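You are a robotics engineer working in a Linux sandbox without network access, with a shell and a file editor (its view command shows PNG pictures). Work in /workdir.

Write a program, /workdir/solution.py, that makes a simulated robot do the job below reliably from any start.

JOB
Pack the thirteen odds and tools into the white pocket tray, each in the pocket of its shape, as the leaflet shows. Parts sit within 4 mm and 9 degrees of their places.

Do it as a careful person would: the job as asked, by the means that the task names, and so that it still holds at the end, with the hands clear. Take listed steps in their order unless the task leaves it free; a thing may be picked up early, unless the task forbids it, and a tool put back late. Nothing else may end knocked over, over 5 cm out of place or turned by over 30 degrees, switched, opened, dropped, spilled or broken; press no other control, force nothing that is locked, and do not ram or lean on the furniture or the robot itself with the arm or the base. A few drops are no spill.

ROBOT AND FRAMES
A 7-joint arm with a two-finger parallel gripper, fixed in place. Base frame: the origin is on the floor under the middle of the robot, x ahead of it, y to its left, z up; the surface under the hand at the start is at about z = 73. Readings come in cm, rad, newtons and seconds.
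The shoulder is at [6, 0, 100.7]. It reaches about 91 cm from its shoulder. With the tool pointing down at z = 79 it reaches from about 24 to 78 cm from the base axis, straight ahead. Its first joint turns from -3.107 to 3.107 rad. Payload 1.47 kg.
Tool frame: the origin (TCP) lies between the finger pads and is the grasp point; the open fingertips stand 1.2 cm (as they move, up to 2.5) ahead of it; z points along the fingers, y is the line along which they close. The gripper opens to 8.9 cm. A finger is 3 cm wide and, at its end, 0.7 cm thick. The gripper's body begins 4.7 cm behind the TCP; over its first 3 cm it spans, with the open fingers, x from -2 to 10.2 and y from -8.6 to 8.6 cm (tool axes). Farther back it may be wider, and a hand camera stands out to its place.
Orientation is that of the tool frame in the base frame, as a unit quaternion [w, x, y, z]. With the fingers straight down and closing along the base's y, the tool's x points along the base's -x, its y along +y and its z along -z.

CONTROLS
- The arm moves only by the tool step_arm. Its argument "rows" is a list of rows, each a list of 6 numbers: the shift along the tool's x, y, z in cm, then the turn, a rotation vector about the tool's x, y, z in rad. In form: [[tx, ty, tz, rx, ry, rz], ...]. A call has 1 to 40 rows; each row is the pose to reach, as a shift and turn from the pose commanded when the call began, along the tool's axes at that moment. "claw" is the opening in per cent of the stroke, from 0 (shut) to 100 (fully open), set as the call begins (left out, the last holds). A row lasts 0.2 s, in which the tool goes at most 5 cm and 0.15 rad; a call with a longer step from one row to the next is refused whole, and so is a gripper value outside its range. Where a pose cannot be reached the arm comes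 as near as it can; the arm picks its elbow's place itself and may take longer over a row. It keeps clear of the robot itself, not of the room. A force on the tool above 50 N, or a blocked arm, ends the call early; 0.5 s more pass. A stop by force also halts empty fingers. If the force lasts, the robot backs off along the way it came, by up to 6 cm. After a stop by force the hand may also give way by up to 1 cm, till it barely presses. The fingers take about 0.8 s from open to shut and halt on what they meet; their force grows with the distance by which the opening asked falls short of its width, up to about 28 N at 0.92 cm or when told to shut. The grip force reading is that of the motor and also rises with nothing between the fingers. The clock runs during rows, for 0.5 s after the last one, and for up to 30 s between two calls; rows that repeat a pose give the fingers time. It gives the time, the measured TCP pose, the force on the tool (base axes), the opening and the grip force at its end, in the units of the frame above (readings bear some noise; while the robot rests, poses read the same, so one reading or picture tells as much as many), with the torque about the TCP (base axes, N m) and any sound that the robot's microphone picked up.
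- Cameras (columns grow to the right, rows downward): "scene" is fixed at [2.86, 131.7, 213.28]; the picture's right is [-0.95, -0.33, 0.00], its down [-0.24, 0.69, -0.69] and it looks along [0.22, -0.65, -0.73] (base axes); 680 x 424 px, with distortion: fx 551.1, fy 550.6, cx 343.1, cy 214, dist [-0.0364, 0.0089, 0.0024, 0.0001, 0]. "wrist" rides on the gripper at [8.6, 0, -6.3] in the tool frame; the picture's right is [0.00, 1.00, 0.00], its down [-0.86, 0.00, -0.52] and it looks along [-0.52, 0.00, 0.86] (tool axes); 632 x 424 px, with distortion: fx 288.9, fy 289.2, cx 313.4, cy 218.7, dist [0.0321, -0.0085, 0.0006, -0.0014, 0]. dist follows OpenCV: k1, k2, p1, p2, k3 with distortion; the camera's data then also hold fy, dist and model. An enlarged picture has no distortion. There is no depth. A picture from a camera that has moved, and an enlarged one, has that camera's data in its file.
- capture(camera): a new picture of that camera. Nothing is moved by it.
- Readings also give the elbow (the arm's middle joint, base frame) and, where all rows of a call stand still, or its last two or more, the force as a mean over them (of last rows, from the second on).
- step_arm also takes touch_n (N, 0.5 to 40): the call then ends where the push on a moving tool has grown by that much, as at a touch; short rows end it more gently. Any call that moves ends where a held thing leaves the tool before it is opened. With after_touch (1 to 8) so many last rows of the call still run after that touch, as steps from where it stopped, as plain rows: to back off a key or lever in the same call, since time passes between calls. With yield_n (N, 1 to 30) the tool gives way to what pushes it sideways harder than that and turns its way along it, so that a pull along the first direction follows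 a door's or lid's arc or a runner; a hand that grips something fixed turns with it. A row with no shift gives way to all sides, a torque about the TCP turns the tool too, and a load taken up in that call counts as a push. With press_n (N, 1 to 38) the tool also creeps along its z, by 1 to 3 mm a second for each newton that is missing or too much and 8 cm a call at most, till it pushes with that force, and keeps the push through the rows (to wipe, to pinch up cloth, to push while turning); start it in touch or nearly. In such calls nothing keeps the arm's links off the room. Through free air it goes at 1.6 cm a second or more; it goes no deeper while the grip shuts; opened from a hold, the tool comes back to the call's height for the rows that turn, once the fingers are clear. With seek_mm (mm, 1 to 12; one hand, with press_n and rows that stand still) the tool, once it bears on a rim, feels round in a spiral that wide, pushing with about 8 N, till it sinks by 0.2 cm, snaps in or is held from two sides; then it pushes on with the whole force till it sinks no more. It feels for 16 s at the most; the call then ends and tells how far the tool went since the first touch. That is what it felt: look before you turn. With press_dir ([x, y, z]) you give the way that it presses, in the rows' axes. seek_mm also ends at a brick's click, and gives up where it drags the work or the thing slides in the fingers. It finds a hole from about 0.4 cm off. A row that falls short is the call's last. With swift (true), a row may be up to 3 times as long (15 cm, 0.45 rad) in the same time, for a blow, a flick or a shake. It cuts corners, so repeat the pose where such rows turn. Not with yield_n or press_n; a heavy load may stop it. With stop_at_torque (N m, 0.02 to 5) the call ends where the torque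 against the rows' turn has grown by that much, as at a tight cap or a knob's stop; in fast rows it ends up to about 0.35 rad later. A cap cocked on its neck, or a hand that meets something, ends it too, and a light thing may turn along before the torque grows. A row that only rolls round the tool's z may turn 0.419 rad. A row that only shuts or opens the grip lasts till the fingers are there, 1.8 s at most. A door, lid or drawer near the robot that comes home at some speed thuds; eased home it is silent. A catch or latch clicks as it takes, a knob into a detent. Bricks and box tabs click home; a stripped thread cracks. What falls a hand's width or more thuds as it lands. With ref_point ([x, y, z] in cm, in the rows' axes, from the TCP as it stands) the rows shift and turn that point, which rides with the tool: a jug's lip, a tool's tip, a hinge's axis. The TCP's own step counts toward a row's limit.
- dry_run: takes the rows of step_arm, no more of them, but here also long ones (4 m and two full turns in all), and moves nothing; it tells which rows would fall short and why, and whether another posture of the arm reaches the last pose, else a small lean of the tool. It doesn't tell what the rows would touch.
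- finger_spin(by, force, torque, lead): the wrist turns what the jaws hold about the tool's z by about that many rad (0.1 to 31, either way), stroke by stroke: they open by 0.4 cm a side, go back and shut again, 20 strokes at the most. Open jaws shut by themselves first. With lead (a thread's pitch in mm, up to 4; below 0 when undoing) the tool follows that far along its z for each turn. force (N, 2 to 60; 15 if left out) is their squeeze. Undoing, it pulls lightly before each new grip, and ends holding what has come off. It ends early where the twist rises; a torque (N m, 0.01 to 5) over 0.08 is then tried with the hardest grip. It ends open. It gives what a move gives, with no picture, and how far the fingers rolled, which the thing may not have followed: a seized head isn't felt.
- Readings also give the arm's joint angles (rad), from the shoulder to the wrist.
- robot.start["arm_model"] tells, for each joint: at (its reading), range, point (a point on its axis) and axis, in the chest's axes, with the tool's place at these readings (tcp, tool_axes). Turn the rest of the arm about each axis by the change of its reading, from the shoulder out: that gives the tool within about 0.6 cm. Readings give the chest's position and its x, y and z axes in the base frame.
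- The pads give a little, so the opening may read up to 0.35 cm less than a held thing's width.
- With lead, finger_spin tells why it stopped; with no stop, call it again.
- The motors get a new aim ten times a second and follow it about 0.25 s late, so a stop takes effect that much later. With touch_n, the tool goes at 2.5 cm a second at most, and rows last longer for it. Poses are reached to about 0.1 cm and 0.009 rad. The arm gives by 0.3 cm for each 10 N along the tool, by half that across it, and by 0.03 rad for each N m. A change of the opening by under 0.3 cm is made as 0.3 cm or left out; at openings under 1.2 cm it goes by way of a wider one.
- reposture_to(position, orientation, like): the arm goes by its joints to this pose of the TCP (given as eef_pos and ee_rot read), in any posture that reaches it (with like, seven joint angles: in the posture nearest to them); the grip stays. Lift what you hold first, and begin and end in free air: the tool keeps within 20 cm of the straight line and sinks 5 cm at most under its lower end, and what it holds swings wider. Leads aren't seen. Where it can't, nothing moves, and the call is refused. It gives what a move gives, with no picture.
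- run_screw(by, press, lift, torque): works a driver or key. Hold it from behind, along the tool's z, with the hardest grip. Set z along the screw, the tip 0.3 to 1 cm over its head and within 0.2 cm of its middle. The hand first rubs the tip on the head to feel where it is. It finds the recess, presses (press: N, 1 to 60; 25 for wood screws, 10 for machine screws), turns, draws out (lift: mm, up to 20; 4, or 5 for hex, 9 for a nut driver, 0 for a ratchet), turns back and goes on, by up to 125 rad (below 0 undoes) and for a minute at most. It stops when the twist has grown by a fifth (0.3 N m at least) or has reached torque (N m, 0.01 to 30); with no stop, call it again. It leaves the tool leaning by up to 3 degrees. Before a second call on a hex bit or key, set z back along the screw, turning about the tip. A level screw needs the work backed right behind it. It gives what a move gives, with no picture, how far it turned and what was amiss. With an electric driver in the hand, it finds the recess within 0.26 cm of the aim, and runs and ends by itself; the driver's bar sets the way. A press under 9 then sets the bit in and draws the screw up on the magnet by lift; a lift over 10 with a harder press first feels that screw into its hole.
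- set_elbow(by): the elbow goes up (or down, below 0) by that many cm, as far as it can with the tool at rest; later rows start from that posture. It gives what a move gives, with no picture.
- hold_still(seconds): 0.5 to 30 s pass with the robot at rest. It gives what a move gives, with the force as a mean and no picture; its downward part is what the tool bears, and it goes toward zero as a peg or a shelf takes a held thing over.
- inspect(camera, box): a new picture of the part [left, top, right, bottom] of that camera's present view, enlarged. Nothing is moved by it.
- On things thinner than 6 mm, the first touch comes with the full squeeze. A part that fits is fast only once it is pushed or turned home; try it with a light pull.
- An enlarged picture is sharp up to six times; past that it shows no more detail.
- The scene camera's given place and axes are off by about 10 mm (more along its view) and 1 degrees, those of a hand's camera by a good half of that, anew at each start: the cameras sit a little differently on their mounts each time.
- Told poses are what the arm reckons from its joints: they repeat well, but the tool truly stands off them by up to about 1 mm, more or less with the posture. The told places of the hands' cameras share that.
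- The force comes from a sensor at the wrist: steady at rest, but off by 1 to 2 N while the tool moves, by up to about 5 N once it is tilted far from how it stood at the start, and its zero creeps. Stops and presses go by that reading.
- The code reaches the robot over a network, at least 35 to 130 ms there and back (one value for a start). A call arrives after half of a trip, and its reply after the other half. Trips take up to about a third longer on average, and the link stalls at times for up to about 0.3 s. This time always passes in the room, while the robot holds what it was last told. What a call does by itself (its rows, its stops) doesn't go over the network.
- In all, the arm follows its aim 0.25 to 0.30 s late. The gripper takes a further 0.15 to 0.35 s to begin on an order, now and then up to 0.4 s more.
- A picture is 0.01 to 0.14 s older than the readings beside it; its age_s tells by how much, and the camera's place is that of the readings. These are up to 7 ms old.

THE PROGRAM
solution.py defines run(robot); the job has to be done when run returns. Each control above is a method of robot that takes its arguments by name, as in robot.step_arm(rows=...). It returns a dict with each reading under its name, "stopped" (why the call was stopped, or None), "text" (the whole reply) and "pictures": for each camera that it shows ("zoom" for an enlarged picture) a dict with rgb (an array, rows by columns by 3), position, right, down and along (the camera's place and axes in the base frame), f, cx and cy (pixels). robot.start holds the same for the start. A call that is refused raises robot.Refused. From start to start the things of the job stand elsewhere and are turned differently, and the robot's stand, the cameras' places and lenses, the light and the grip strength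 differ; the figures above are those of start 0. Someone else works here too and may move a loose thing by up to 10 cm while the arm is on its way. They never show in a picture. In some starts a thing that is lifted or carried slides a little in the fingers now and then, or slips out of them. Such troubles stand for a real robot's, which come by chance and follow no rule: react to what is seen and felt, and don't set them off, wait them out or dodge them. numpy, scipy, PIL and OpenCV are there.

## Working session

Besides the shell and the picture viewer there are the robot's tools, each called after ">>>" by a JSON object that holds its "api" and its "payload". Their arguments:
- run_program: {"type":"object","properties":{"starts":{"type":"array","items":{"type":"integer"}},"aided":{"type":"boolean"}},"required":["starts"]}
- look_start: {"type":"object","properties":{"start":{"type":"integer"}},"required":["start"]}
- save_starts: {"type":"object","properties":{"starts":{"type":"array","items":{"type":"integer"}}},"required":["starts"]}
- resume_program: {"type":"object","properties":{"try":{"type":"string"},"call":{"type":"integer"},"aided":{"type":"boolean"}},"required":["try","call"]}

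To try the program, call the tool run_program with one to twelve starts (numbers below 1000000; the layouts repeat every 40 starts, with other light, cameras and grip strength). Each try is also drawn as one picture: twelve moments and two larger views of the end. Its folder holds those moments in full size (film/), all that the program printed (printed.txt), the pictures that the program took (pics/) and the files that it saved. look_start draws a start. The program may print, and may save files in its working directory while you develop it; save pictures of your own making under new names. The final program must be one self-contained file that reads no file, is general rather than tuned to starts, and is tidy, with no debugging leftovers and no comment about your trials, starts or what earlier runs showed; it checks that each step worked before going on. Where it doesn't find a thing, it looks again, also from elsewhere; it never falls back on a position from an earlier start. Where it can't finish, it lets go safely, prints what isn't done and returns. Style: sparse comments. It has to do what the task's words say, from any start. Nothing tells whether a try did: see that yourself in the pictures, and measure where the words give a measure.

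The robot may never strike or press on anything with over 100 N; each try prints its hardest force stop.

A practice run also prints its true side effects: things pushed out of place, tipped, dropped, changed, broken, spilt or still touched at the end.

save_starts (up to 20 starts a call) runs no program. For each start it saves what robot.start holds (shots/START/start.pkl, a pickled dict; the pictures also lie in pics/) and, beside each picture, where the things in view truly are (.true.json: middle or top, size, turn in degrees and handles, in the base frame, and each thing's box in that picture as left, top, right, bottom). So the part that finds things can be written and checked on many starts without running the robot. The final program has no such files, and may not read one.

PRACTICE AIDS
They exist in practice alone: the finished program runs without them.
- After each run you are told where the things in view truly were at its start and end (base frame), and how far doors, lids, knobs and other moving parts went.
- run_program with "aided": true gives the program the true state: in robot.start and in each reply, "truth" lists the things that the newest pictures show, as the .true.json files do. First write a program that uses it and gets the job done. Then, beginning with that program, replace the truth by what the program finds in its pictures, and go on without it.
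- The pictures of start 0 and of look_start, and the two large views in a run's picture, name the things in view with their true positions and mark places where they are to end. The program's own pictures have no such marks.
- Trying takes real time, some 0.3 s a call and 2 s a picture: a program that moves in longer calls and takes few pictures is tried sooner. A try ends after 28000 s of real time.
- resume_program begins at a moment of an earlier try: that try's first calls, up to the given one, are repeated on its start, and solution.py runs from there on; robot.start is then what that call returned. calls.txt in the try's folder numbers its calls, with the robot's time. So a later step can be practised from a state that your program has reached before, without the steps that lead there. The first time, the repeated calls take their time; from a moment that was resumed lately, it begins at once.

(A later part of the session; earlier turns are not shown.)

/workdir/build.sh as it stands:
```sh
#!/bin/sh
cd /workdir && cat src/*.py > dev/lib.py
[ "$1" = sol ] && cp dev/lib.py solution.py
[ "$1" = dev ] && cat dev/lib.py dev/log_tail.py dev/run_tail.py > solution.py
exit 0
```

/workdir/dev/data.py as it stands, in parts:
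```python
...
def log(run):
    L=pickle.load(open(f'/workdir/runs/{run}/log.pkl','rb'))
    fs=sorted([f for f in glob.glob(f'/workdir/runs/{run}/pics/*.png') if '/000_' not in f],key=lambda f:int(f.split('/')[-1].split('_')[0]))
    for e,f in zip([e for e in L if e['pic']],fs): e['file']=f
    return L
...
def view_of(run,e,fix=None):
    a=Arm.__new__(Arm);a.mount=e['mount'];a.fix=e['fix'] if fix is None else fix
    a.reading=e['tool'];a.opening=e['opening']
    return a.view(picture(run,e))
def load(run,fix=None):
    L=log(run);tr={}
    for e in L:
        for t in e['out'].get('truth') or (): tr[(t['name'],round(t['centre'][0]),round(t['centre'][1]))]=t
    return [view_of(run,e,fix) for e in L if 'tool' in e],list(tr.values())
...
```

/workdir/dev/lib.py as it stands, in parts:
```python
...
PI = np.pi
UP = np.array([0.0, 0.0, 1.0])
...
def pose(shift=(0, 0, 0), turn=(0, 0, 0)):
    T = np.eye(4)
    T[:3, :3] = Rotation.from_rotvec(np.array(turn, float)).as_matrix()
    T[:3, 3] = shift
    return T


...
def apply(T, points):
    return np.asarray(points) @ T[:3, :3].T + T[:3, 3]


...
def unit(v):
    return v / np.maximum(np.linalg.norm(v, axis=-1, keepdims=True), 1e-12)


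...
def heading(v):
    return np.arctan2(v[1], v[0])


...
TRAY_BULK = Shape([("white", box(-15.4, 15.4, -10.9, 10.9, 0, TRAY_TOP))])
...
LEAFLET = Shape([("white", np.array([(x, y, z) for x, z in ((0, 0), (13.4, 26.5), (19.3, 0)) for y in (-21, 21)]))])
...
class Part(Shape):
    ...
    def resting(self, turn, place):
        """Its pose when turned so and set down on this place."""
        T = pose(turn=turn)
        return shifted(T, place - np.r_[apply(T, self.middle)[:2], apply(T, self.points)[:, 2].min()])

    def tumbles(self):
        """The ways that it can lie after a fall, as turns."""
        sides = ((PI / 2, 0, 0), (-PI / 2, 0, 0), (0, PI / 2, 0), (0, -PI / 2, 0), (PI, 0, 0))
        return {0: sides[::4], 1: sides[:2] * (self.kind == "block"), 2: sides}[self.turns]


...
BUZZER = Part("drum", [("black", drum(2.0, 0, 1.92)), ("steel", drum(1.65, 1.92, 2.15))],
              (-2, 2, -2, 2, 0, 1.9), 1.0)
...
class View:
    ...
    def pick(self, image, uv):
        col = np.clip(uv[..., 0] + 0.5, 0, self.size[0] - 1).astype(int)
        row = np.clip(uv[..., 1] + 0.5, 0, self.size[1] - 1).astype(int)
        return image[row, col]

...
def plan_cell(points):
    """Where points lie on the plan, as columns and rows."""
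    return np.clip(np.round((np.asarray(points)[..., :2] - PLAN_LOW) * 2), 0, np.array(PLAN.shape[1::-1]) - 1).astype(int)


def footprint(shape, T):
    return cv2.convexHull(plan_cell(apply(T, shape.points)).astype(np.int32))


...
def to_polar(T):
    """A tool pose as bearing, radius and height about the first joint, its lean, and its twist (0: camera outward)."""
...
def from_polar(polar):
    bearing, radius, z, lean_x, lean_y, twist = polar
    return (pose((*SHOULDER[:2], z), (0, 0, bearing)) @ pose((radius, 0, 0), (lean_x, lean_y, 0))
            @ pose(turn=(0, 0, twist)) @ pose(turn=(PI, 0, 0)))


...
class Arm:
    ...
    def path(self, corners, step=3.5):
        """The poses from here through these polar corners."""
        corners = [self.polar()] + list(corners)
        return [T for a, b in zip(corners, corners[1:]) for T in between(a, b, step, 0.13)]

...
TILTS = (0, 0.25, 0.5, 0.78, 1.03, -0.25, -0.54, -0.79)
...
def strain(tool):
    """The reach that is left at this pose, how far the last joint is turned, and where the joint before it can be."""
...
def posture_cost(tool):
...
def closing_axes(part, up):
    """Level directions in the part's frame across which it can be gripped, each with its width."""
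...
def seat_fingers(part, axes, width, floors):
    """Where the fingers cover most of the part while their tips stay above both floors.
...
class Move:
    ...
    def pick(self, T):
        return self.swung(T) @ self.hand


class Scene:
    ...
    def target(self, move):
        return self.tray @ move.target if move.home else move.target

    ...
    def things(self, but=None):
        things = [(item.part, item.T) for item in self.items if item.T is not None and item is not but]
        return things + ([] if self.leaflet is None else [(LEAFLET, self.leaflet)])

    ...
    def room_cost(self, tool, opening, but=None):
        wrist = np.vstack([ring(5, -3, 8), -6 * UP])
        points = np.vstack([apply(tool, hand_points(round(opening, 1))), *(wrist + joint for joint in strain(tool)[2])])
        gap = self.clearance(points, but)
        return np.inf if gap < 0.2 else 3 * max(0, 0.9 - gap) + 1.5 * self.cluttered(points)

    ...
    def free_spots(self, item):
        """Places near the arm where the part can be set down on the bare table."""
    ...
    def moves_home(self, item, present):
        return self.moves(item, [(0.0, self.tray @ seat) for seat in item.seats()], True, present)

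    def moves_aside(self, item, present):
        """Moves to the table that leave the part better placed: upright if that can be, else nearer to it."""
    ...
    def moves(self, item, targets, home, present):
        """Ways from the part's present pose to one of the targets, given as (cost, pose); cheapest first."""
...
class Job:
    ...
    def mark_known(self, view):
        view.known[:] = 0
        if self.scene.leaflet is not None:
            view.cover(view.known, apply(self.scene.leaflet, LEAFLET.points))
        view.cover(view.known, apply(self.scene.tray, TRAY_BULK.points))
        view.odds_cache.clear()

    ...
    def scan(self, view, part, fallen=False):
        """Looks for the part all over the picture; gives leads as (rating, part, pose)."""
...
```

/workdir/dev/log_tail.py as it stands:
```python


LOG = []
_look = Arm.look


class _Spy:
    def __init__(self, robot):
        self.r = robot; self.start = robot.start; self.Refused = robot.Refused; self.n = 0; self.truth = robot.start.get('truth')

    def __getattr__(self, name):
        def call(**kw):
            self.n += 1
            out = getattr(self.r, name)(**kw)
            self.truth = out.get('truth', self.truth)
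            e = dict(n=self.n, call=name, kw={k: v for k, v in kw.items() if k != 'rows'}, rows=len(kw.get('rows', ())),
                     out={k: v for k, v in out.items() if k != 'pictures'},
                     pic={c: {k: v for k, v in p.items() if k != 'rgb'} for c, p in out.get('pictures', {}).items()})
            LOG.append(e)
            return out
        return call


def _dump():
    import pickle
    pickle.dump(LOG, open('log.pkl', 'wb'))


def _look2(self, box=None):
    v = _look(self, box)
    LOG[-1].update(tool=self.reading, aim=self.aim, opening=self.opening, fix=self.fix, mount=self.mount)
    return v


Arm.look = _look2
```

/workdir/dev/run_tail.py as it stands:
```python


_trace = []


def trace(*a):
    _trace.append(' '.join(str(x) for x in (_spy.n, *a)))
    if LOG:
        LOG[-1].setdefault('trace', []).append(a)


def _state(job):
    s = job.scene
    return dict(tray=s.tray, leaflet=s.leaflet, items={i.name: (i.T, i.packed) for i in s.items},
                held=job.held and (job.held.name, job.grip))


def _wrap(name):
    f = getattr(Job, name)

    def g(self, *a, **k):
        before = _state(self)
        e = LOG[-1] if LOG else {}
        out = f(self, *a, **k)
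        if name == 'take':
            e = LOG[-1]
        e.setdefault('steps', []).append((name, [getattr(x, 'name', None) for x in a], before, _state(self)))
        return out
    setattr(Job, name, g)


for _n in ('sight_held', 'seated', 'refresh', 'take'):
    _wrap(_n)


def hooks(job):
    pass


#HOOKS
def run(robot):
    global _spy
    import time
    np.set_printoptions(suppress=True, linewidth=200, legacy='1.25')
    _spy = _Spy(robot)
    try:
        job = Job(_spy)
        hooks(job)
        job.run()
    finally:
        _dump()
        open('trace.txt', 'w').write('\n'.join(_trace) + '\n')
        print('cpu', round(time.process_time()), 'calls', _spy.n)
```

```bash
cd /workdir && grep -v " down \| gripped \| held \|repostured\| line up" runs/014_start7/trace.txt | awk '$1>=335 && $1<=560' | cut -c1-125 | head -70
```

```text
338 seated first capacitor 0.91 [-0.01  0.1   0.02]
340 move second capacitor True 1.9 (0, 0) [ 0.1  60.18 77.36  0.   -0.01  1.84] [ 0.83 56.59 78.01  0.   -0.    1.09]
343 sight second capacitor (0.93, 0.94, 1.0, array([-0.09,  0.05, -0.01]))
345 move second capacitor True 2.0 (0, 0) [ 0.1  60.14 77.23  0.   -0.    1.91] [ 0.83 56.59 77.93  0.   -0.    0.05]
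347 sight second capacitor (0.92, 0.94, 1.0, array([-0.02, -0.02,  0.01]))
349 sight second capacitor (0.9, 0.91, 1.0, array([ 0.04, -0.02,  0.01]))
353 in hand 0.88 196 [0.03 0.   0.01] [ 0.001  0.001 -0.   ]
355 slipped second capacitor
361 found second capacitor 0.68 [58.2 21.4 74.3] [ 0.  1. -0.]
362 move second capacitor False 1.3 (0, 0) [ 0.39 56.45 76.33  0.   -0.   -1.03] [ 0.32 57.97 76.33  0.    0.    0.  ]
365 sight second capacitor (0.68, 0.77, 1.0, array([-0.11,  0.01, -0.09]))
367 sight second capacitor (0.69, 0.78, 1.0, array([-0.09,  0.05, -0.06]))
371 in hand 0.72 98 [ 0.06 -0.07  0.01] [0.    0.001 0.   ]
378 lowered 0.0 False to seat -0.1 [-0.02 -0.07]
382 move second capacitor False 1.0 (0, 0) [ 0.32 57.93 76.23 -0.   -0.   -0.  ] [ 0.32 59.08 76.33 -0.    0.    0.  ]
384 sight second capacitor (0.79, 0.88, 1.0, array([ 0.23, -0.35, -0.07]))
386 sight second capacitor (0.72, 0.8, 1.0, array([-0.04, -0.05,  0.01]))
390 in hand 0.77 95 [-0.05 -0.03  0.01] [-0.    -0.     0.002]
397 lowered -0.0 False to seat -0.1 [0.08 0.07]
401 move second capacitor False 1.0 (0, 0) [ 0.32 59.16 76.23 -0.   -0.   -0.  ] [ 0.32 59.06 76.33 -0.   -0.01  0.  ]
403 sight second capacitor (0.75, 0.84, 1.0, array([ 0.13,  0.02, -0.08]))
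405 sight second capacitor (0.71, 0.79, 1.0, array([-0.09, -0.06, -0.01]))
409 in hand 0.85 93 [-0.01 -0.02  0.03] [-0.001  0.001  0.001]
415 lowered -0.03 False to seat -0.1 [-0.03  0.05]
419 move second capacitor False 1.0 (0, 0) [ 0.32 59.07 76.2   0.    0.    0.  ] [ 0.32 59.08 76.33  0.    0.    0.  ]
421 sight second capacitor (0.77, 0.86, 1.0, array([ 0.12,  0.03, -0.09]))
423 sight second capacitor (0.72, 0.81, 1.0, array([-0.03, -0.06,  0.01]))
427 in hand 0.84 92 [-0.03 -0.03  0.07] [-0.001  0.003  0.002]
433 lowered 0.04 False to seat -0.1 [0.06 0.04]
437 move second capacitor False 1.0 (0, 0) [ 0.32 59.15 76.27  0.   -0.   -0.01] [ 0.32 59.08 76.33  0.    0.    0.  ]
439 sight second capacitor (0.73, 0.82, 1.0, array([ 0.11,  0.06, -0.1 ]))
441 sight second capacitor (0.7, 0.79, 1.0, array([-0.08, -0.07, -0.01]))
445 in hand 0.8 94 [-0.01 -0.02  0.03] [-0.001  0.001  0.002]
451 lowered 0.02 False to seat -0.1 [-0.02 -0.04]
455 move second capacitor False 1.0 (0, 0) [ 0.32 59.04 76.25  0.   -0.    0.  ] [ 0.32 59.08 76.33 -0.   -0.    0.  ]
457 sight second capacitor (0.79, 0.88, 1.0, array([ 0.04,  0.16, -0.08]))
459 sight second capacitor (0.7, 0.79, 1.0, array([-0.02, -0.08, -0.01]))
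463 in hand 0.86 91 [-0.07 -0.03  0.01] [-0.     0.     0.004]
469 lowered 0.06 False to seat -0.1 [-0. -0.]
473 move second capacitor False 1.0 (0, 0) [ 0.32 59.06 76.29  0.   -0.   -0.  ] [ 0.32 59.06 76.33  0.   -0.01  0.  ]
475 sight second capacitor (0.75, 0.84, 1.0, array([ 0.15,  0.05, -0.13]))
477 sight second capacitor (0.72, 0.81, 1.0, array([-0.04, -0.04, -0.01]))
481 in hand 0.79 93 [-0.06 -0.04  0.01] [-0.    -0.     0.002]
487 lowered -0.01 False to seat -0.1 [0.04 0.04]
491 move second capacitor False 1.0 (0, 0) [ 0.32 59.11 76.22  0.   -0.   -0.  ] [ 0.32 59.06 76.33  0.   -0.01 -0.  ]
493 sight second capacitor (0.76, 0.85, 1.0, array([ 0.08,  0.02, -0.09]))
495 sight second capacitor (0.72, 0.8, 1.0, array([-0.05, -0.09,  0.01]))
499 in hand 0.82 91 [-0.05 -0.04  0.08] [-0.001  0.003  0.001]
505 lowered 0.01 False to seat -0.1 [0.01 0.01]
509 move second capacitor False 1.0 (0, 0) [ 0.32 59.09 76.24  0.   -0.    0.  ] [ 0.32 59.08 76.33  0.   -0.    0.  ]
511 sight second capacitor (0.75, 0.84, 1.0, array([ 0.14,  0.05, -0.09]))
513 sight second capacitor (0.75, 0.84, 1.0, array([-0.04, -0.06, -0.01]))
517 in hand 0.8 93 [-0.06 -0.03  0.04] [-0.001  0.001  0.002]
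523 lowered -0.04 False to seat -0.1 [-0.02 -0.06]
527 move second capacitor False 1.0 (0, 0) [ 0.32 59.04 76.19  0.   -0.   -0.  ] [ 0.32 59.07 76.33  0.   -0.    0.  ]
529 sight second capacitor (0.78, 0.87, 1.0, array([ 0.08,  0.04, -0.07]))
531 sight second capacitor (0.71, 0.8, 1.0, array([-0.05, -0.07, -0.  ]))
535 in hand 0.81 94 [-0.04 -0.03  0.04] [-0.001  0.001  0.001]
541 lowered -0.05 False to seat -0.1 [ 0.04 -0.04]
545 move second capacitor False 1.0 (0, 0) [ 0.32 59.1  76.18 -0.    0.    0.  ] [ 0.32 59.07 76.33 -0.   -0.    0.  ]
547 sight second capacitor (0.76, 0.85, 1.0, array([ 0.12,  0.04, -0.05]))
549 sight second capacitor (0.73, 0.82, 1.0, array([-0.06, -0.03,  0.02]))
553 in hand 0.82 95 [-0.02 -0.02  0.03] [-0.001  0.001  0.003]
559 lowered -0.02 False to seat -0.1 [0.05 0.  ]
```

```bash
cd /workdir && cat dev/t_lying.py | head -40; cat > /tmp/t1.py <<'E'
import sys; sys.path.insert(0,'/workdir/dev')
from data import *
L=log('014_start7')
def scene_at(L,n):
    st=[s for e in L if e['n']<=n for s in e.get('steps',())][-1][3]
    sc=Scene(); sc.tray=st['tray']; sc.leaflet=st['leaflet']
    for it in sc.items: it.T,it.packed=st['items'][it.name]
    return sc
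sc=scene_at(L,405)
it=sc.items[11]
print(it.T.round(2), sc.tray[:3,3])
sc.room[:]=0
outl=[footprint(s,T) for s,T in sc.things()+[(TRAY_BULK,sc.tray)] if s is not LEAFLET]+[plan_cell(np.array([[30,-30],[70,-30],[70,30],[30,30]])).astype(np.int32)[:,None]]
cv2.fillConvexPoly(sc.room,cv2.convexHull(np.vstack(outl)),1)
aim=from_polar([0.3,55,90,0,0,0])
print('home',len(list(itertools.islice(sc.moves_home(it,aim),5))))
for m in itertools.islice(sc.moves_aside(it,aim),10): print(round(m.cost,1),to_polar(m.pick(it.T)).round(2),to_polar(m.target@m.hand).round(2),m.target[2,:3].round(1))
E
python /tmp/t1.py
```

```text
"""error and rating of close sightings of lying parts"""
import sys; sys.path.insert(0,'/workdir/dev')
from data import *
out={}
rng=np.random.default_rng(0)
for r in sys.argv[1:]:
    for e in log(r):
        for st in e.get('steps',()):
            if st[0]!='refresh' or len(st[1])<2 or not st[1][1] or 'mount' not in e: continue
            name=st[1][1];P=ITEM[name];T0=st[2]['items'][name][0]
            ts=[t for t in e['out'].get('truth') or () if NAMES.get(t['name']) is P and t['tilt']==0 and t['foot_top_z'][0]==73]
            if not ts or T0 is None: continue
            t=min(ts,key=lambda t:np.linalg.norm(t['centre']-T0[:3,3]));w=view_of(r,e)
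            T=pose(turn=(0,0,np.radians(t['yaw'])));T=shifted(T,np.r_[t['centre'][:2]-apply(T,P.middle)[:2],st[2]['tray'][2,3]])
            w.cover(w.known,apply(st[2]['tray'],TRAY_BULK.points))
            f=judge(w,P,fit_pose([w],P,shifted(T,np.r_[rng.normal(0,.12,2),0]),LYING,.4),w.blind)
            err=(f.T-T)[:3,3]@pad_frame(w.tool,3)[:3,:3]
            out.setdefault(name.split()[-1],[]).append([*err,f.support,f.rating])
            if np.linalg.norm(err)>.25: print(r,e['n'],name,err.round(2),round(f.support,2),round(f.rating,2))
for k,v in out.items(): v=np.array(v);print(k,len(v),'mean',v.mean(0).round(2),'sd',v[:,:3].std(0).round(2),'min',v[:,3:].min(0).round(2))
[[ 0.3   0.   -0.95 64.11]
 [-0.95 -0.   -0.3  19.18]
 [-0.    1.    0.   74.07]
 [ 0.    0.    0.    1.  ]] [53.026 41.966 73.028]
home 0
4.0 [ 0.32 59.19 76.13 -0.   -0.   -0.02] [ 0.32 59.07 76.33  0.   -0.   -0.  ] [-0.  1.  0.]
4.4 [ 0.32 59.19 76.13 -0.   -0.   -0.02] [ 0.2  58.73 76.33  0.   -0.   -0.  ] [-0.  1.  0.]
5.1 [ 0.32 59.19 76.13 -0.   -0.   -0.02] [ 0.32 59.06 76.33 -0.   -0.   -0.52] [-0.  1. -0.]
5.1 [ 0.32 59.19 76.13 -0.   -0.   -0.02] [ 0.32 59.06 76.33  0.   -0.    0.52] [-0.  1.  0.]
5.2 [ 0.32 59.19 76.13 -0.   -0.   -0.02] [ 0.37 52.65 76.33  0.   -0.   -0.  ] [-0.  1.  0.]
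5.3 [ 0.32 58.67 76.15 -0.   -0.25 -0.02] [ 0.32 58.54 76.34  0.   -0.25 -0.  ] [-0.  1.  0.]
5.5 [ 0.32 59.19 76.13 -0.   -0.   -0.02] [ 0.2  58.72 76.33  0.   -0.    0.52] [-0.  1. -0.]
5.5 [ 0.32 59.19 76.13 -0.   -0.   -0.02] [ 0.2  58.72 76.33 -0.   -0.   -0.52] [-0.  1. -0.]
5.6 [ 0.32 59.19 76.13 -0.   -0.   -0.02] [ 0.23 52.   76.33  0.   -0.   -0.  ] [-0.  1. -0.]
5.7 [ 0.32 58.67 76.15 -0.   -0.25 -0.02] [ 0.2  58.2  76.34  0.   -0.25 -0.  ] [-0.  1.  0.]
```

```bash
cd /workdir && cat >> /tmp/t1.py <<'E'
part=it.part;T=it.T;up=T[2,:3]
spots=sc.free_spots(it);print(np.array(spots))
for (axis,width),tilt in itertools.product(closing_axes(part,up),TILTS):
    down = unit(axis * (axis @ up) - up)
    z = down * np.cos(tilt) + np.cross(axis, down) * np.sin(tilt)
    axes = np.column_stack([np.cross(axis, z), axis, z])
    et=np.arctan2(axes[2,0],-z[2])
    if not -0.85<et<1.1: continue
    hand,c=seat_fingers(part,axes,width,[(up,sc.table+.3-T[2,3],50),(UP,.2,50)])
    pick=T@hand
    print(tilt,round(et,2),round(c,1),to_polar(pick).round(2),'posture',round(posture_cost(pick),1),np.round(strain(pick)[:2],1),'room',sc.room_cost(pick,3.5,it))
    for yaw in np.arange(-5,7)*PI/6:
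        pl=part.resting((0,0,yaw),spots[3])@hand
        print('    ',round(yaw,1),round(posture_cost(pl),1),round(sc.room_cost(pl,3.5,it),1),end=';')
    print()
E
python /tmp/t1.py | tail -14
```

```text
5.7 [ 0.32 58.67 76.15 -0.   -0.25 -0.02] [ 0.2  58.2  76.34  0.   -0.25 -0.  ] [-0.  1.  0.]
[[62.    18.5   73.028]
 [63.5   11.5   73.028]
 [59.    25.    73.028]
 [55.    19.    73.028]
 [56.5   12.    73.028]]
-0.54 1.03 2.3 [ 0.32 58.14 76.31 -0.01 -0.54  3.13] posture inf [25.3  3.1] room 1.5
     -2.6 0.0 1.5;     -2.1 inf 1.5;     -1.6 inf 1.5;     -1.0 inf 2.0;     -0.5 inf inf;     0.0 0.0 inf;     0.5 0.0 inf;     1.0 0.1 inf;     1.6 0.9 1.5;     2.1 inf 1.5;     2.6 0.3 1.5;     3.1 0.0 1.5;
-0.79 0.78 2.2 [ 0.32 58.15 76.17 -0.01 -0.79  3.13] posture 0.0 [27.5  0.1] room inf
     -2.6 0.0 1.5;     -2.1 0.4 1.5;     -1.6 inf 1.5;     -1.0 inf 2.1;     -0.5 1.7 inf;     0.0 0.0 inf;     0.5 0.0 inf;     1.0 0.0 inf;     1.6 0.0 1.5;     2.1 1.0 1.5;     2.6 0.0 1.5;     3.1 0.0 1.5;
0.78 -0.79 2.3 [ 0.32 57.82 76.17 -0.01 -0.78 -0.02] posture inf [27.8  3.1] room 1.5
     -2.6 0.0 inf;     -2.1 0.0 inf;     -1.6 inf inf;     -1.0 inf inf;     -0.5 1.2 inf;     0.0 0.0 inf;     0.5 0.0 inf;     1.0 0.0 inf;     1.6 0.0 inf;     2.1 0.0 inf;     2.6 0.0 inf;     3.1 0.0 inf;
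1.03 -0.54 2.1 [ 0.32 58.01 75.95 -0.02 -1.03 -0.02] posture inf [27.1  3.1] room 1.5
     -2.6 0.0 1.5;     -2.1 0.0 1.5;     -1.6 0.0 1.5;     -1.0 0.1 2.1;     -0.5 0.0 inf;     0.0 0.0 inf;     0.5 0.0 inf;     1.0 0.0 inf;     1.6 0.0 1.5;     2.1 0.0 1.5;     2.6 0.0 1.5;     3.1 0.0 1.5;
```

```bash
cd /workdir && cat > /tmp/t2.py <<'E'
import sys; sys.path.insert(0,'/workdir/dev')
from data import *
sc=Scene(); sc.tray=pose((20,-60,73)); sc.room[:]=0
cv2.fillConvexPoly(sc.room,plan_cell(np.array([[30,-30],[70,-30],[70,30],[30,30]])).astype(np.int32),1)
aim=from_polar([0.3,55,90,0,0,0])
for idx,tum in ((11,0),(12,0),(4,0),(5,0),(9,0),(9,2),(8,0),(8,2),(7,0),(7,2),(6,0),(6,2),(3,0),(3,2)):
  it=sc.items[idx];P=it.part
  for r in (40,52,62):
    row=[]
    for psi in np.arange(12)*PI/6:
        T=P.resting(P.tumbles()[tum],np.zeros(3)); T=pose((6+r,0,73),(0,0,psi-heading(T[:3,2])))@T
        it.T=T
        ms=[m for m in itertools.islice(sc.moves(it,[(0,P.resting((0,0,y),np.array([52,0,73]))) for y in np.arange(12)*PI/6],False,aim),1)]
        row.append('%4.1f'%ms[0].cost if ms else '  - ')
    print(it.name[:8].ljust(8),tum,r,' '.join(row))
  it.T=None
E
python /tmp/t2.py
```

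```text
second c 0 40  8.5  8.5  8.5  8.6  8.7  8.8  9.0  8.9  8.8  8.7  8.6  8.6
second c 0 52  8.5  8.5  8.5  8.5  8.4  8.8   -   8.8  8.3  8.4  8.5  8.6
second c 0 62   -    -   9.6  8.5  8.4  8.3   -   8.3  8.3  8.4  9.7   - 
motor    0 40  7.8  7.8  7.8  7.9  8.0  8.1  8.2  8.2  8.1  8.0  7.9  7.8
motor    0 52  7.8  7.8  7.8  7.9  7.9  8.1   -   8.2  7.8  7.9  7.9  7.8
motor    0 62   -    -   8.6  7.9  7.9  7.9   -   7.8  7.8  7.9  8.7   - 
timer    0 40  7.7  7.7  7.7  7.8  7.9  8.0  8.2  8.2  8.0  7.9  7.8  7.8
timer    0 52  7.7  7.7  7.7  7.8  7.8  8.0   -   8.2  7.7  7.7  7.8  7.8
timer    0 62   -    -   8.9  7.8  7.8  7.7   -   7.6  7.7  7.7  9.0   - 
buzzer   0 40  7.8  7.8  7.8  7.9  8.0  8.1  8.2  8.2  8.1  8.0  7.9  7.8
buzzer   0 52  7.8  7.8  7.8  7.9  8.0  8.1   -   8.2  8.1  8.0  7.9  7.8
buzzer   0 62   -    -   9.1  7.9  8.0  8.1   -   8.2  8.1  8.0  9.2   - 
battery  0 40  9.3  9.3  9.3  9.4  9.5  9.6  9.8  9.8  9.6  9.5  9.4  9.4
battery  0 52  9.3  9.3  9.3  9.3  9.2  9.6 16.8  9.7  9.2  9.2  9.4  9.4
battery  0 62   -    -  10.3  9.3  9.2  9.2 16.9  9.1  9.2  9.2 10.4   - 
battery  2 40  8.4  8.3  8.4  8.5  8.6  8.7  8.8  8.8  8.7  8.6  8.5  8.4
battery  2 52  8.4  8.3  8.4  8.5  8.4  8.7 15.9  8.8  8.4  8.4  8.5  8.4
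battery  2 62   -    -   9.3  8.5  8.4  8.4 16.1  8.3  8.4  8.4  9.4   - 
bottle   0 40  8.9  8.9  9.0  9.0  9.2  9.3  9.4  9.4  9.3  9.2  9.1  9.0
bottle   0 52  8.9  8.9  9.0  9.0  9.1  9.3 16.2  9.4  9.0  9.1  9.1  9.0
bottle   0 62   -  17.4  9.5  9.0  9.1  9.0 16.5  9.0  9.0  9.1  9.7 17.5
bottle   2 40  8.2  8.1  8.2  8.3  8.4  8.5  8.6  8.6  8.5  8.4  8.3  8.2
bottle   2 52  8.2  8.1  8.2  8.3  8.3  8.5   -   8.6  8.2  8.3  8.3  8.2
bottle   2 62   -    -   8.9  8.3  8.3  8.2   -   8.2  8.2  8.3  9.0   - 
transfor 0 40  8.6  8.5  8.6  8.7  8.8  8.9  9.0  9.0  8.9  8.8  8.7  8.6
transfor 0 52  8.6  8.5  8.6  8.7  8.8  8.9 16.2  9.0  8.7  8.7  8.7  8.6
transfor 0 62   -    -   9.7  8.7  8.8  8.7 16.3  8.6  8.7  8.7  9.8   - 
transfor 2 40  8.5  8.4  8.5  8.6  8.7  8.8  8.9  8.9  8.8  8.7  8.6  8.5
transfor 2 52  8.5  8.4  8.5  8.3  8.3  8.8   -   8.7  8.2  8.3  8.5  8.5
transfor 2 62   -    -   9.6  8.3  8.3  8.2   -   8.1  8.2  8.3  9.7   - 
charger  0 40  8.6  8.5  8.6  8.7  8.8  8.9  9.0  9.0  8.9  8.8  8.7  8.6
charger  0 52  8.6  8.5  8.6  8.5  8.4  8.9 16.5  8.9  8.4  8.4  8.7  8.6
charger  0 62   -    -   9.8  8.5  8.4  8.4 16.3  8.3  8.4  8.4  9.9   - 
charger  2 40  8.5  8.5  8.5  8.6  8.7  8.8  9.0  8.9  8.8  8.7  8.6  8.5
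charger  2 52  8.5  8.5  8.5  8.5  8.4  8.8   -   8.9  8.3  8.4  8.6  8.5
charger  2 62   -    -   9.7  8.5  8.4  8.3   -   8.3  8.3  8.4  9.8   - 
fuse hol 0 40  9.4  9.3  9.4  9.5  9.6  9.7  9.8  9.8  9.6  9.6  9.5  9.4
fuse hol 0 52  9.4  9.3  9.4  9.2  9.1  9.7 17.3  9.6  9.0  9.1  9.5  9.4
fuse hol 0 62   -    -  10.6  9.2  9.1  9.1 17.0  9.0  9.0  9.1 10.7   - 
fuse hol 2 40  8.8  8.8  8.8  8.9  9.0  9.1  9.2  9.2  9.0  9.0  8.9  8.8
fuse hol 2 52  8.8  8.8  8.8  8.6  8.5  9.1 10.1  9.0  8.5  8.5  8.9  8.8
fuse hol 2 62   -    -  10.1  8.6  8.5  8.5 10.1  8.4  8.5  8.5 10.2   - 
```

```bash
cd /workdir; grep -v " down True\| gripped \| held \|repostured" runs/014_start0/trace.txt | awk '$1>=165' | cut -c1-120 | head -110
```

```text
166 sight buzzer (0.76, 0.82, 1.0, array([-0.19, -0.09, -0.02]))
168 sight buzzer (0.66, 0.71, 1.0, array([-0.03, -0.04, -0.  ]))
172 in hand 0.64 217 [-0.03 -0.01  0.  ] [-0.    -0.001  0.   ]
174 slipped buzzer
180 found buzzer 0.88 [46.9 21.2 75.8] [-0.1 -0.1 -1. ]
181 move buzzer False 5.9 (0, 0) [ 0.5  46.63 78.33 -0.98  0.32 -1.75] [-0.15 43.87 76.19 -0.    0.48  0.  ]
187 sight buzzer (0.89, 0.99, 1.0, array([-0.33,  0.27, -0.42]))
188 move buzzer False 7.8 (0, 0) [ 0.46 45.66 78.09  0.99 -0.28  1.31] [-0.15 43.61 76.31  0.    0.54 -0.  ]
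194 sight buzzer (0.74, 0.83, 1.0, array([ 0.02, -0.43, -0.1 ]))
197 sight buzzer (0.87, 0.98, 1.0, array([-0.02, -0.03, -0.21]))
204 dry row 34 (row 34: joint 6 at its end (1 is at the shoulder); short by 0.5 cm and 0.035 rad; another posture of the
205 dry 2, 33, 34, 35, 36 (row 32: joint 6 at its end (1 is at the shoulder); short by 0.3 cm and 0.017 rad; another pos
206 move buzzer False 10.6 (0, 0) [ 0.49 44.67 78.04 -0.33 -0.98 -0.32] [-0.21 37.18 76.19 -0.    0.57  0.  ]
212 sight buzzer (0.73, 0.82, 1.0, array([-0.17,  0.18,  0.18]))
215 sight buzzer (0.87, 0.98, 1.0, array([-0.01, -0.01, -0.2 ]))
225 move buzzer False 17.8 (0, 0) [ 0.51 46.07 78.02 -0.99  0.28 -1.86] [-0.15 43.84 76.31  0.    0.52 -0.  ]
231 sight buzzer (0.74, 0.83, 1.0, array([0.03, 0.27, 0.24]))
234 sight buzzer (0.87, 0.97, 1.0, array([ 0.02,  0.06, -0.19]))
241 move buzzer False 9.9 (0, 0) [ 0.46 45.59 78.08  0.99 -0.27  1.32] [-0.15 43.85 76.28 -0.    0.53  0.  ]
247 sight buzzer (0.75, 0.84, 1.0, array([ 0.15, -0.42,  0.22]))
250 sight buzzer (0.87, 0.98, 1.0, array([-0.  , -0.07, -0.21]))
257 dry row 34, 35, 36 (row 34: joint 6, 7 at its end (1 is at the shoulder); short by 0.8 cm and 0.052 rad; another pos
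258 dry 2, 33, 34, 35, 36 (row 32: joint 6 at its end (1 is at the shoulder); short by 0.8 cm and 0.035 rad; another pos
259 move buzzer False 12.0 (0, 0) [ 0.48 44.77 78.04 -0.32 -0.98 -0.31] [-0.26 38.58 76.09 -0.    0.58  0.  ]
265 sight buzzer (0.75, 0.84, 1.0, array([-0.19,  0.17,  0.13]))
268 sight buzzer (0.88, 0.98, 1.0, array([-0.  ,  0.02, -0.16]))
278 move buzzer False 10.7 (0, 0) [ 0.51 46.19 78.05 -0.97  0.35 -1.92] [-0.15 43.88 76.23  0.    0.55 -0.  ]
284 sight buzzer (0.73, 0.82, 1.0, array([0.04, 0.27, 0.21]))
287 sight buzzer (0.88, 0.98, 1.0, array([-0.02,  0.  , -0.17]))
294 move buzzer False 11.5 (0, 0) [ 0.46 45.52 78.1   0.99 -0.3   1.31] [-0.15 43.87 76.24 -0.    0.55 -0.  ]
300 sight buzzer (0.51, 0.72, 1.0, array([ 0.1 , -0.34,  0.08]))
301 move buzzer False 10.2 (0, 0) [ 0.48 46.41 78.47  0.24  0.75  2.72] [ 0.87 57.87 76.26  0.    0.42 -0.  ]
307 sight buzzer (0.55, 0.7, 1.0, array([-0.06, -0.04, -0.37]))
328 move charger True 2.8 (0, 0) [ 0.74 63.6  76.71  0.01  0.    0.58] [ 0.33 43.   77.73  0.    0.01 -0.33]
331 sight charger (0.84, 0.89, 1.0, array([-0.11, -0.15,  0.06]))
331 sight buzzer (0.28, 0.35, 0.94, array([ 0.  , -0.11, -0.  ]))
333 move charger True 2.7 (0, 0) [ 0.74 63.43 76.81  0.    0.    0.57] [ 0.33 42.94 77.73  0.    0.   -0.33]
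335 sight charger (0.86, 0.91, 1.0, array([-0.03,  0.01,  0.01]))
335 sight buzzer (0.3, 0.38, 0.95, array([-0.02, -0.12,  0.  ]))
337 sight charger (0.84, 0.89, 1.0, array([0.  , 0.02, 0.03]))
341 in hand 0.9 201 [-0.01 -0.03 -0.04] [-0.005  0.    -0.002]
344   slid 0.93 [ 0.02  0.02 -0.34] [ 0.002  0.028 -0.001]
344 line up 0.07 0.87
345 short  [ 0.35 -0.18 -0.98] [-0.    0.01  0.01]
346 line up 0.51 0.85
347 short  [ 0.29 -0.13 -0.27] [ 0.  0. -0.]
348 line up 0.32 0.85
350 line up 0.19 0.83
352 lowered 1.82 True to seat -0.1 [0.07 0.03]
354   slid 0.26 [-0.01 -0.   -0.88] [-0.     0.001 -0.   ]
354 line up 0.12 0.86
356 lowered 0.97 True to seat -0.1 [-0.01  0.07]
358 line up 0.1 0.78
360 lowered 1.0 True to seat -0.1 [0.01 0.01]
362 line up 0.03 0.8
364 lowered 0.92 True to seat -0.1 [ 0.05 -0.04]
366 line up 0.07 0.82
368 lowered 0.94 True to seat -0.1 [0.05 0.07]
370 line up 0.07 0.81
372 lowered 0.94 True to seat -0.1 [0.03 0.06]
376   slid 0.3 [1.37 0.   0.12] [ 0.    -0.607 -0.001]
376 line up 2.53 None
379 line up 0.02 None
381 line up 0.05 None
383 lowered 0.04 False to seat -0.1 [ 0.09 -0.01]
387 move charger True 3.1 (0, 0) [ 0.74 63.47 76.93  0.   -0.   -1.  ] [ 0.33 42.95 77.87 -0.01  0.   -1.9 ]
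390 sight charger (0.78, 0.86, 1.0, array([-0.52,  0.18,  0.02]))
392 sight charger (0.78, 0.84, 1.0, array([ 0.02, -0.  ,  0.01]))
396 in hand 0.91 191 [ 0.01 -0.01  0.01] [-0.002  0.001 -0.002]
399 line up 0.11 0.85
400 short  [-0.3  -0.49 -1.23] [ 0.01 -0.    0.  ]
401 line up 0.65 0.83
402 short  [-0.28 -0.47 -0.28] [ 0.02 -0.   -0.  ]
403 line up 0.61 0.82
405 line up 0.28 0.83
407 lowered 2.0 True to seat -0.1 [ 0.25 -0.05]
409 line up 0.22 0.85
411 lowered 2.0 True to seat -0.1 [0.19 0.05]
413 line up 0.23 0.82
415 lowered 2.02 True to seat -0.1 [0.19 0.14]
417 line up 0.2 0.84
419 lowered 2.02 True to seat -0.09 [0.21 0.01]
421 line up 0.24 0.85
422 short  [-0.05 -0.29 -0.28] [ 0.01 -0.01 -0.  ]
423 lowered 2.0 True to seat -0.1 [0.29 0.04]
425 line up 0.16 0.85
427 lowered 2.01 True to seat -0.08 [-0.01  0.03]
431 line up 0.14 None
433 line up 0.06 None
435 lowered 0.04 False to seat -0.1 [-0.04  0.08]
439 move charger True 3.4 (0, 0) [ 0.75 63.23 76.89  0.   -0.    2.16] [ 0.33 42.94 77.87 -0.01  0.    1.24]
442 sight charger (0.84, 0.89, 1.0, array([ 0.39, -0.54,  0.03]))
444 sight charger (0.75, 0.84, 1.0, array([-0.03,  0.02,  0.05]))
448 in hand 0.89 197 [ 0.02  0.01 -0.01] [-0.    -0.002 -0.   ]
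450 short  [ 0.09 -0.04 -0.39] [-0. -0.  0.]
451   slid 0.74 [-0.06  0.   -0.22] [ 0.001 -0.014 -0.001]
451 line up 0.18 0.9
452 short  [ 0.38  0.39 -1.01] [-0.02 -0.   -0.  ]
453   slid 0.69 [-0.03 -0.    0.62] [ 0.001 -0.014 -0.001]
453 line up 0.62 0.91
454 short  [-0.48 -0.58  1.37] [0.03 0.   0.  ]
455 tray lost 0.21 236
458 tray again 0.91 451 [-0.7 -0.1 -0. ]
461 line up 0.06 0.84
463   slid 0.39 [-0.02 -0.   -0.83] [ 0.     0.001 -0.   ]
463 line up 0.08 0.81
465 lowered -0.0 False to seat -0.1 [0.03 0.01]
471 seated charger 0.78 [-0.02 -0.09 -0.05]
473 move transformer True 3.0 (0, 0) [ 0.26 24.76 76.94 -0.01  0.01 -0.58] [ 0.15 40.24 77.91  0.01 -0.   -1.75]
476 sight transformer (0.77, 0.84, 1.0, array([-0.04, -0.04,  0.05]))
```

```bash
cd /workdir && cat >> dev/data.py <<'E'
def scene_at(L,n):
    st=[s for e in L if e['n']<=n for s in e.get('steps',())][-1][3]
    sc=Scene(); sc.tray=st['tray']; sc.leaflet=st['leaflet']
    for it in sc.items: it.T,it.packed=st['items'][it.name]; it.last=it.T
    return sc
def job_at(L,n):
    j=Job.__new__(Job); j.scene=scene_at(L,n); j.held=None; return j
def at(L,n): return [e for e in L if e['n']==n][0]
E
cat > /tmp/t3.py <<'E'
import sys; sys.path.insert(0,'/workdir/dev')
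from data import *
r='014_start0';L=log(r)
ims=[]
for n in (180,187):
    e=at(L,n);w=view_of(r,e);j=job_at(L,n if n>180 else 174);j.scene.items[5].T=None;j.mark_known(w)
    print([ (t['centre'],t['tilt']) for t in e['out']['truth'] if 'buzzer' in t['name']])
    im=cv2.resize(w.rgb,None,fx=1.5,fy=1.5)
    for rt,p,T in sorted(j.scan(w,BUZZER,True),key=lambda l:-l[0])[:5]:
        print(round(rt,2),apply(T,p.middle).round(1),T[2,:3].round(1))
    ims.append(im)
cv2.imwrite('/tmp/a.png',np.vstack(ims)[:,:,::-1])
E
./build.sh; python /tmp/t3.py
```

```text
[([48.4, 11.6, 76.2], 0)]
0.64 [47.2 21.2 76. ] [ 0.1 -0.  -1. ]
0.23 [54.1  5.5 76.4] [-0.1  0.2  1. ]
0.21 [54.2 28.2 76.5] [-0.   0.1  1. ]
0.2 [54.2 29.9 76.5] [-0.  0.  1.]
0.2 [54.  16.9 76.1] [-0. -0.  1.]
[([48.4, 11.6, 76.2], 0)]
0.17 [54.2 26.1 76. ] [ 0.   0.1 -1. ]
0.15 [54.1 23.  76.6] [-0.2  0.3  0.9]
0.15 [50.9 25.4 76.4] [-0.1  0.1 -1. ]
0.14 [54.  23.  76.1] [ 0.1 -0.1 -1. ]
0.14 [54.1 26.2 76.5] [-0.3  0.   1. ]
```

View /tmp/a.png

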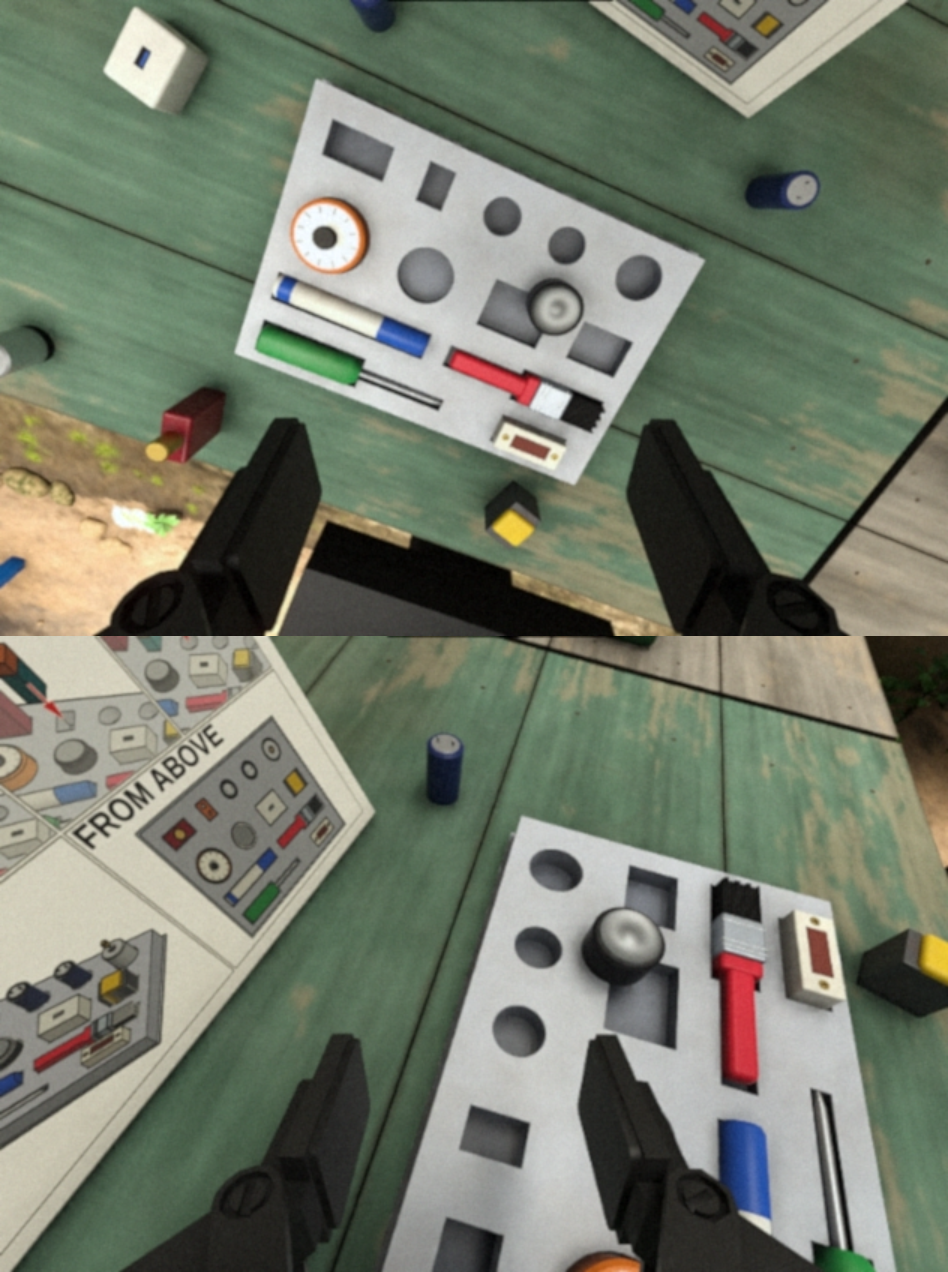

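```bash
cd /workdir; cat > dev/t_roll.py <<'E'
import sys,os; sys.path.insert(0,'/workdir/dev')
from data import *
for pat in sys.argv[1:]:
 for r in sorted(map(os.path.basename,glob.glob(f'/workdir/runs/{pat}*'))):
  L=pickle.load(open(f'/workdir/runs/{r}/log.pkl','rb'))
  for nm in ('screwdriver','marker'):
    seq=[];low=None
    for e in L:
        for t in e.get('trace',()):
            if t[0]=='move': cur=t[1]
            if t[0]=='in hand' and cur==nm: seq.append('G')
            if t[0]=='lowered' and cur==nm: seq.append(f'L({t[4]:.2f},{t[1]:.2f})')
        for t in e['out'].get('truth') or ():
            if nm in t['name'] and e['call']=='capture' and (not seq or seq[-1]!=t['tilt']): seq.append(t['tilt'])
    print(r,nm[:6],*seq)
E
python dev/t_roll.py 013 014
```

```text
013_start15 screwd 0 G 0 13 L(0.60,0.10) 0
013_start15 marker 0 G 0 1 L(0.44,0.04) 2
013_start2 screwd 0 G 0 1 L(0.61,0.02) 0
013_start2 marker 0 G 0 L(0.38,-0.03) 12
013_start5 screwd 0 G 0 L(0.59,-0.02) 0
013_start5 marker 0 G 0 1 0 L(0.45,0.05) 1
013_start6 screwd 0 G 0 L(0.55,0.00) 0
013_start6 marker 0 G 0 L(0.43,-0.02) 0
014_start0 screwd 0 G 0 L(0.60,0.55) 1 L(0.60,0.05) 0
014_start0 marker 0 G 0 1 0 L(0.49,0.05) 22 23 24 9 8
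014_start16 screwd 0 G 0 1 0 L(0.54,-0.05) 0
014_start16 marker 0 G 0 1 L(0.39,0.01) 11 12
014_start17 screwd 0 G 0 L(0.56,0.02) 0
014_start17 marker 0 G 0 L(0.37,-0.04) 0
014_start21 screwd 0 G 0 12 L(0.78,0.04) 26
014_start21 marker 0 G 0 1 0 L(-0.10,0.07) 0 G 0 L(-0.10,0.05) 0 G 0 L(0.51,0.04) 10
014_start23 screwd 0 G 0 1 L(0.53,0.04) 0
014_start23 marker 0 G 0 L(0.33,-0.03) 9 10
014_start26 screwd 0 G 0 1 L(0.64,0.87) 1 L(0.65,0.10) 0
014_start26 marker 0 G 0 L(0.47,0.10) 0
014_start7 screwd 0 G 0 1 0 L(0.59,0.81) 1 L(0.62,-0.01) 0
014_start7 marker 0 G 0 1 0 L(-0.10,0.14) 0 G 0 L(0.57,-0.03) 0
```

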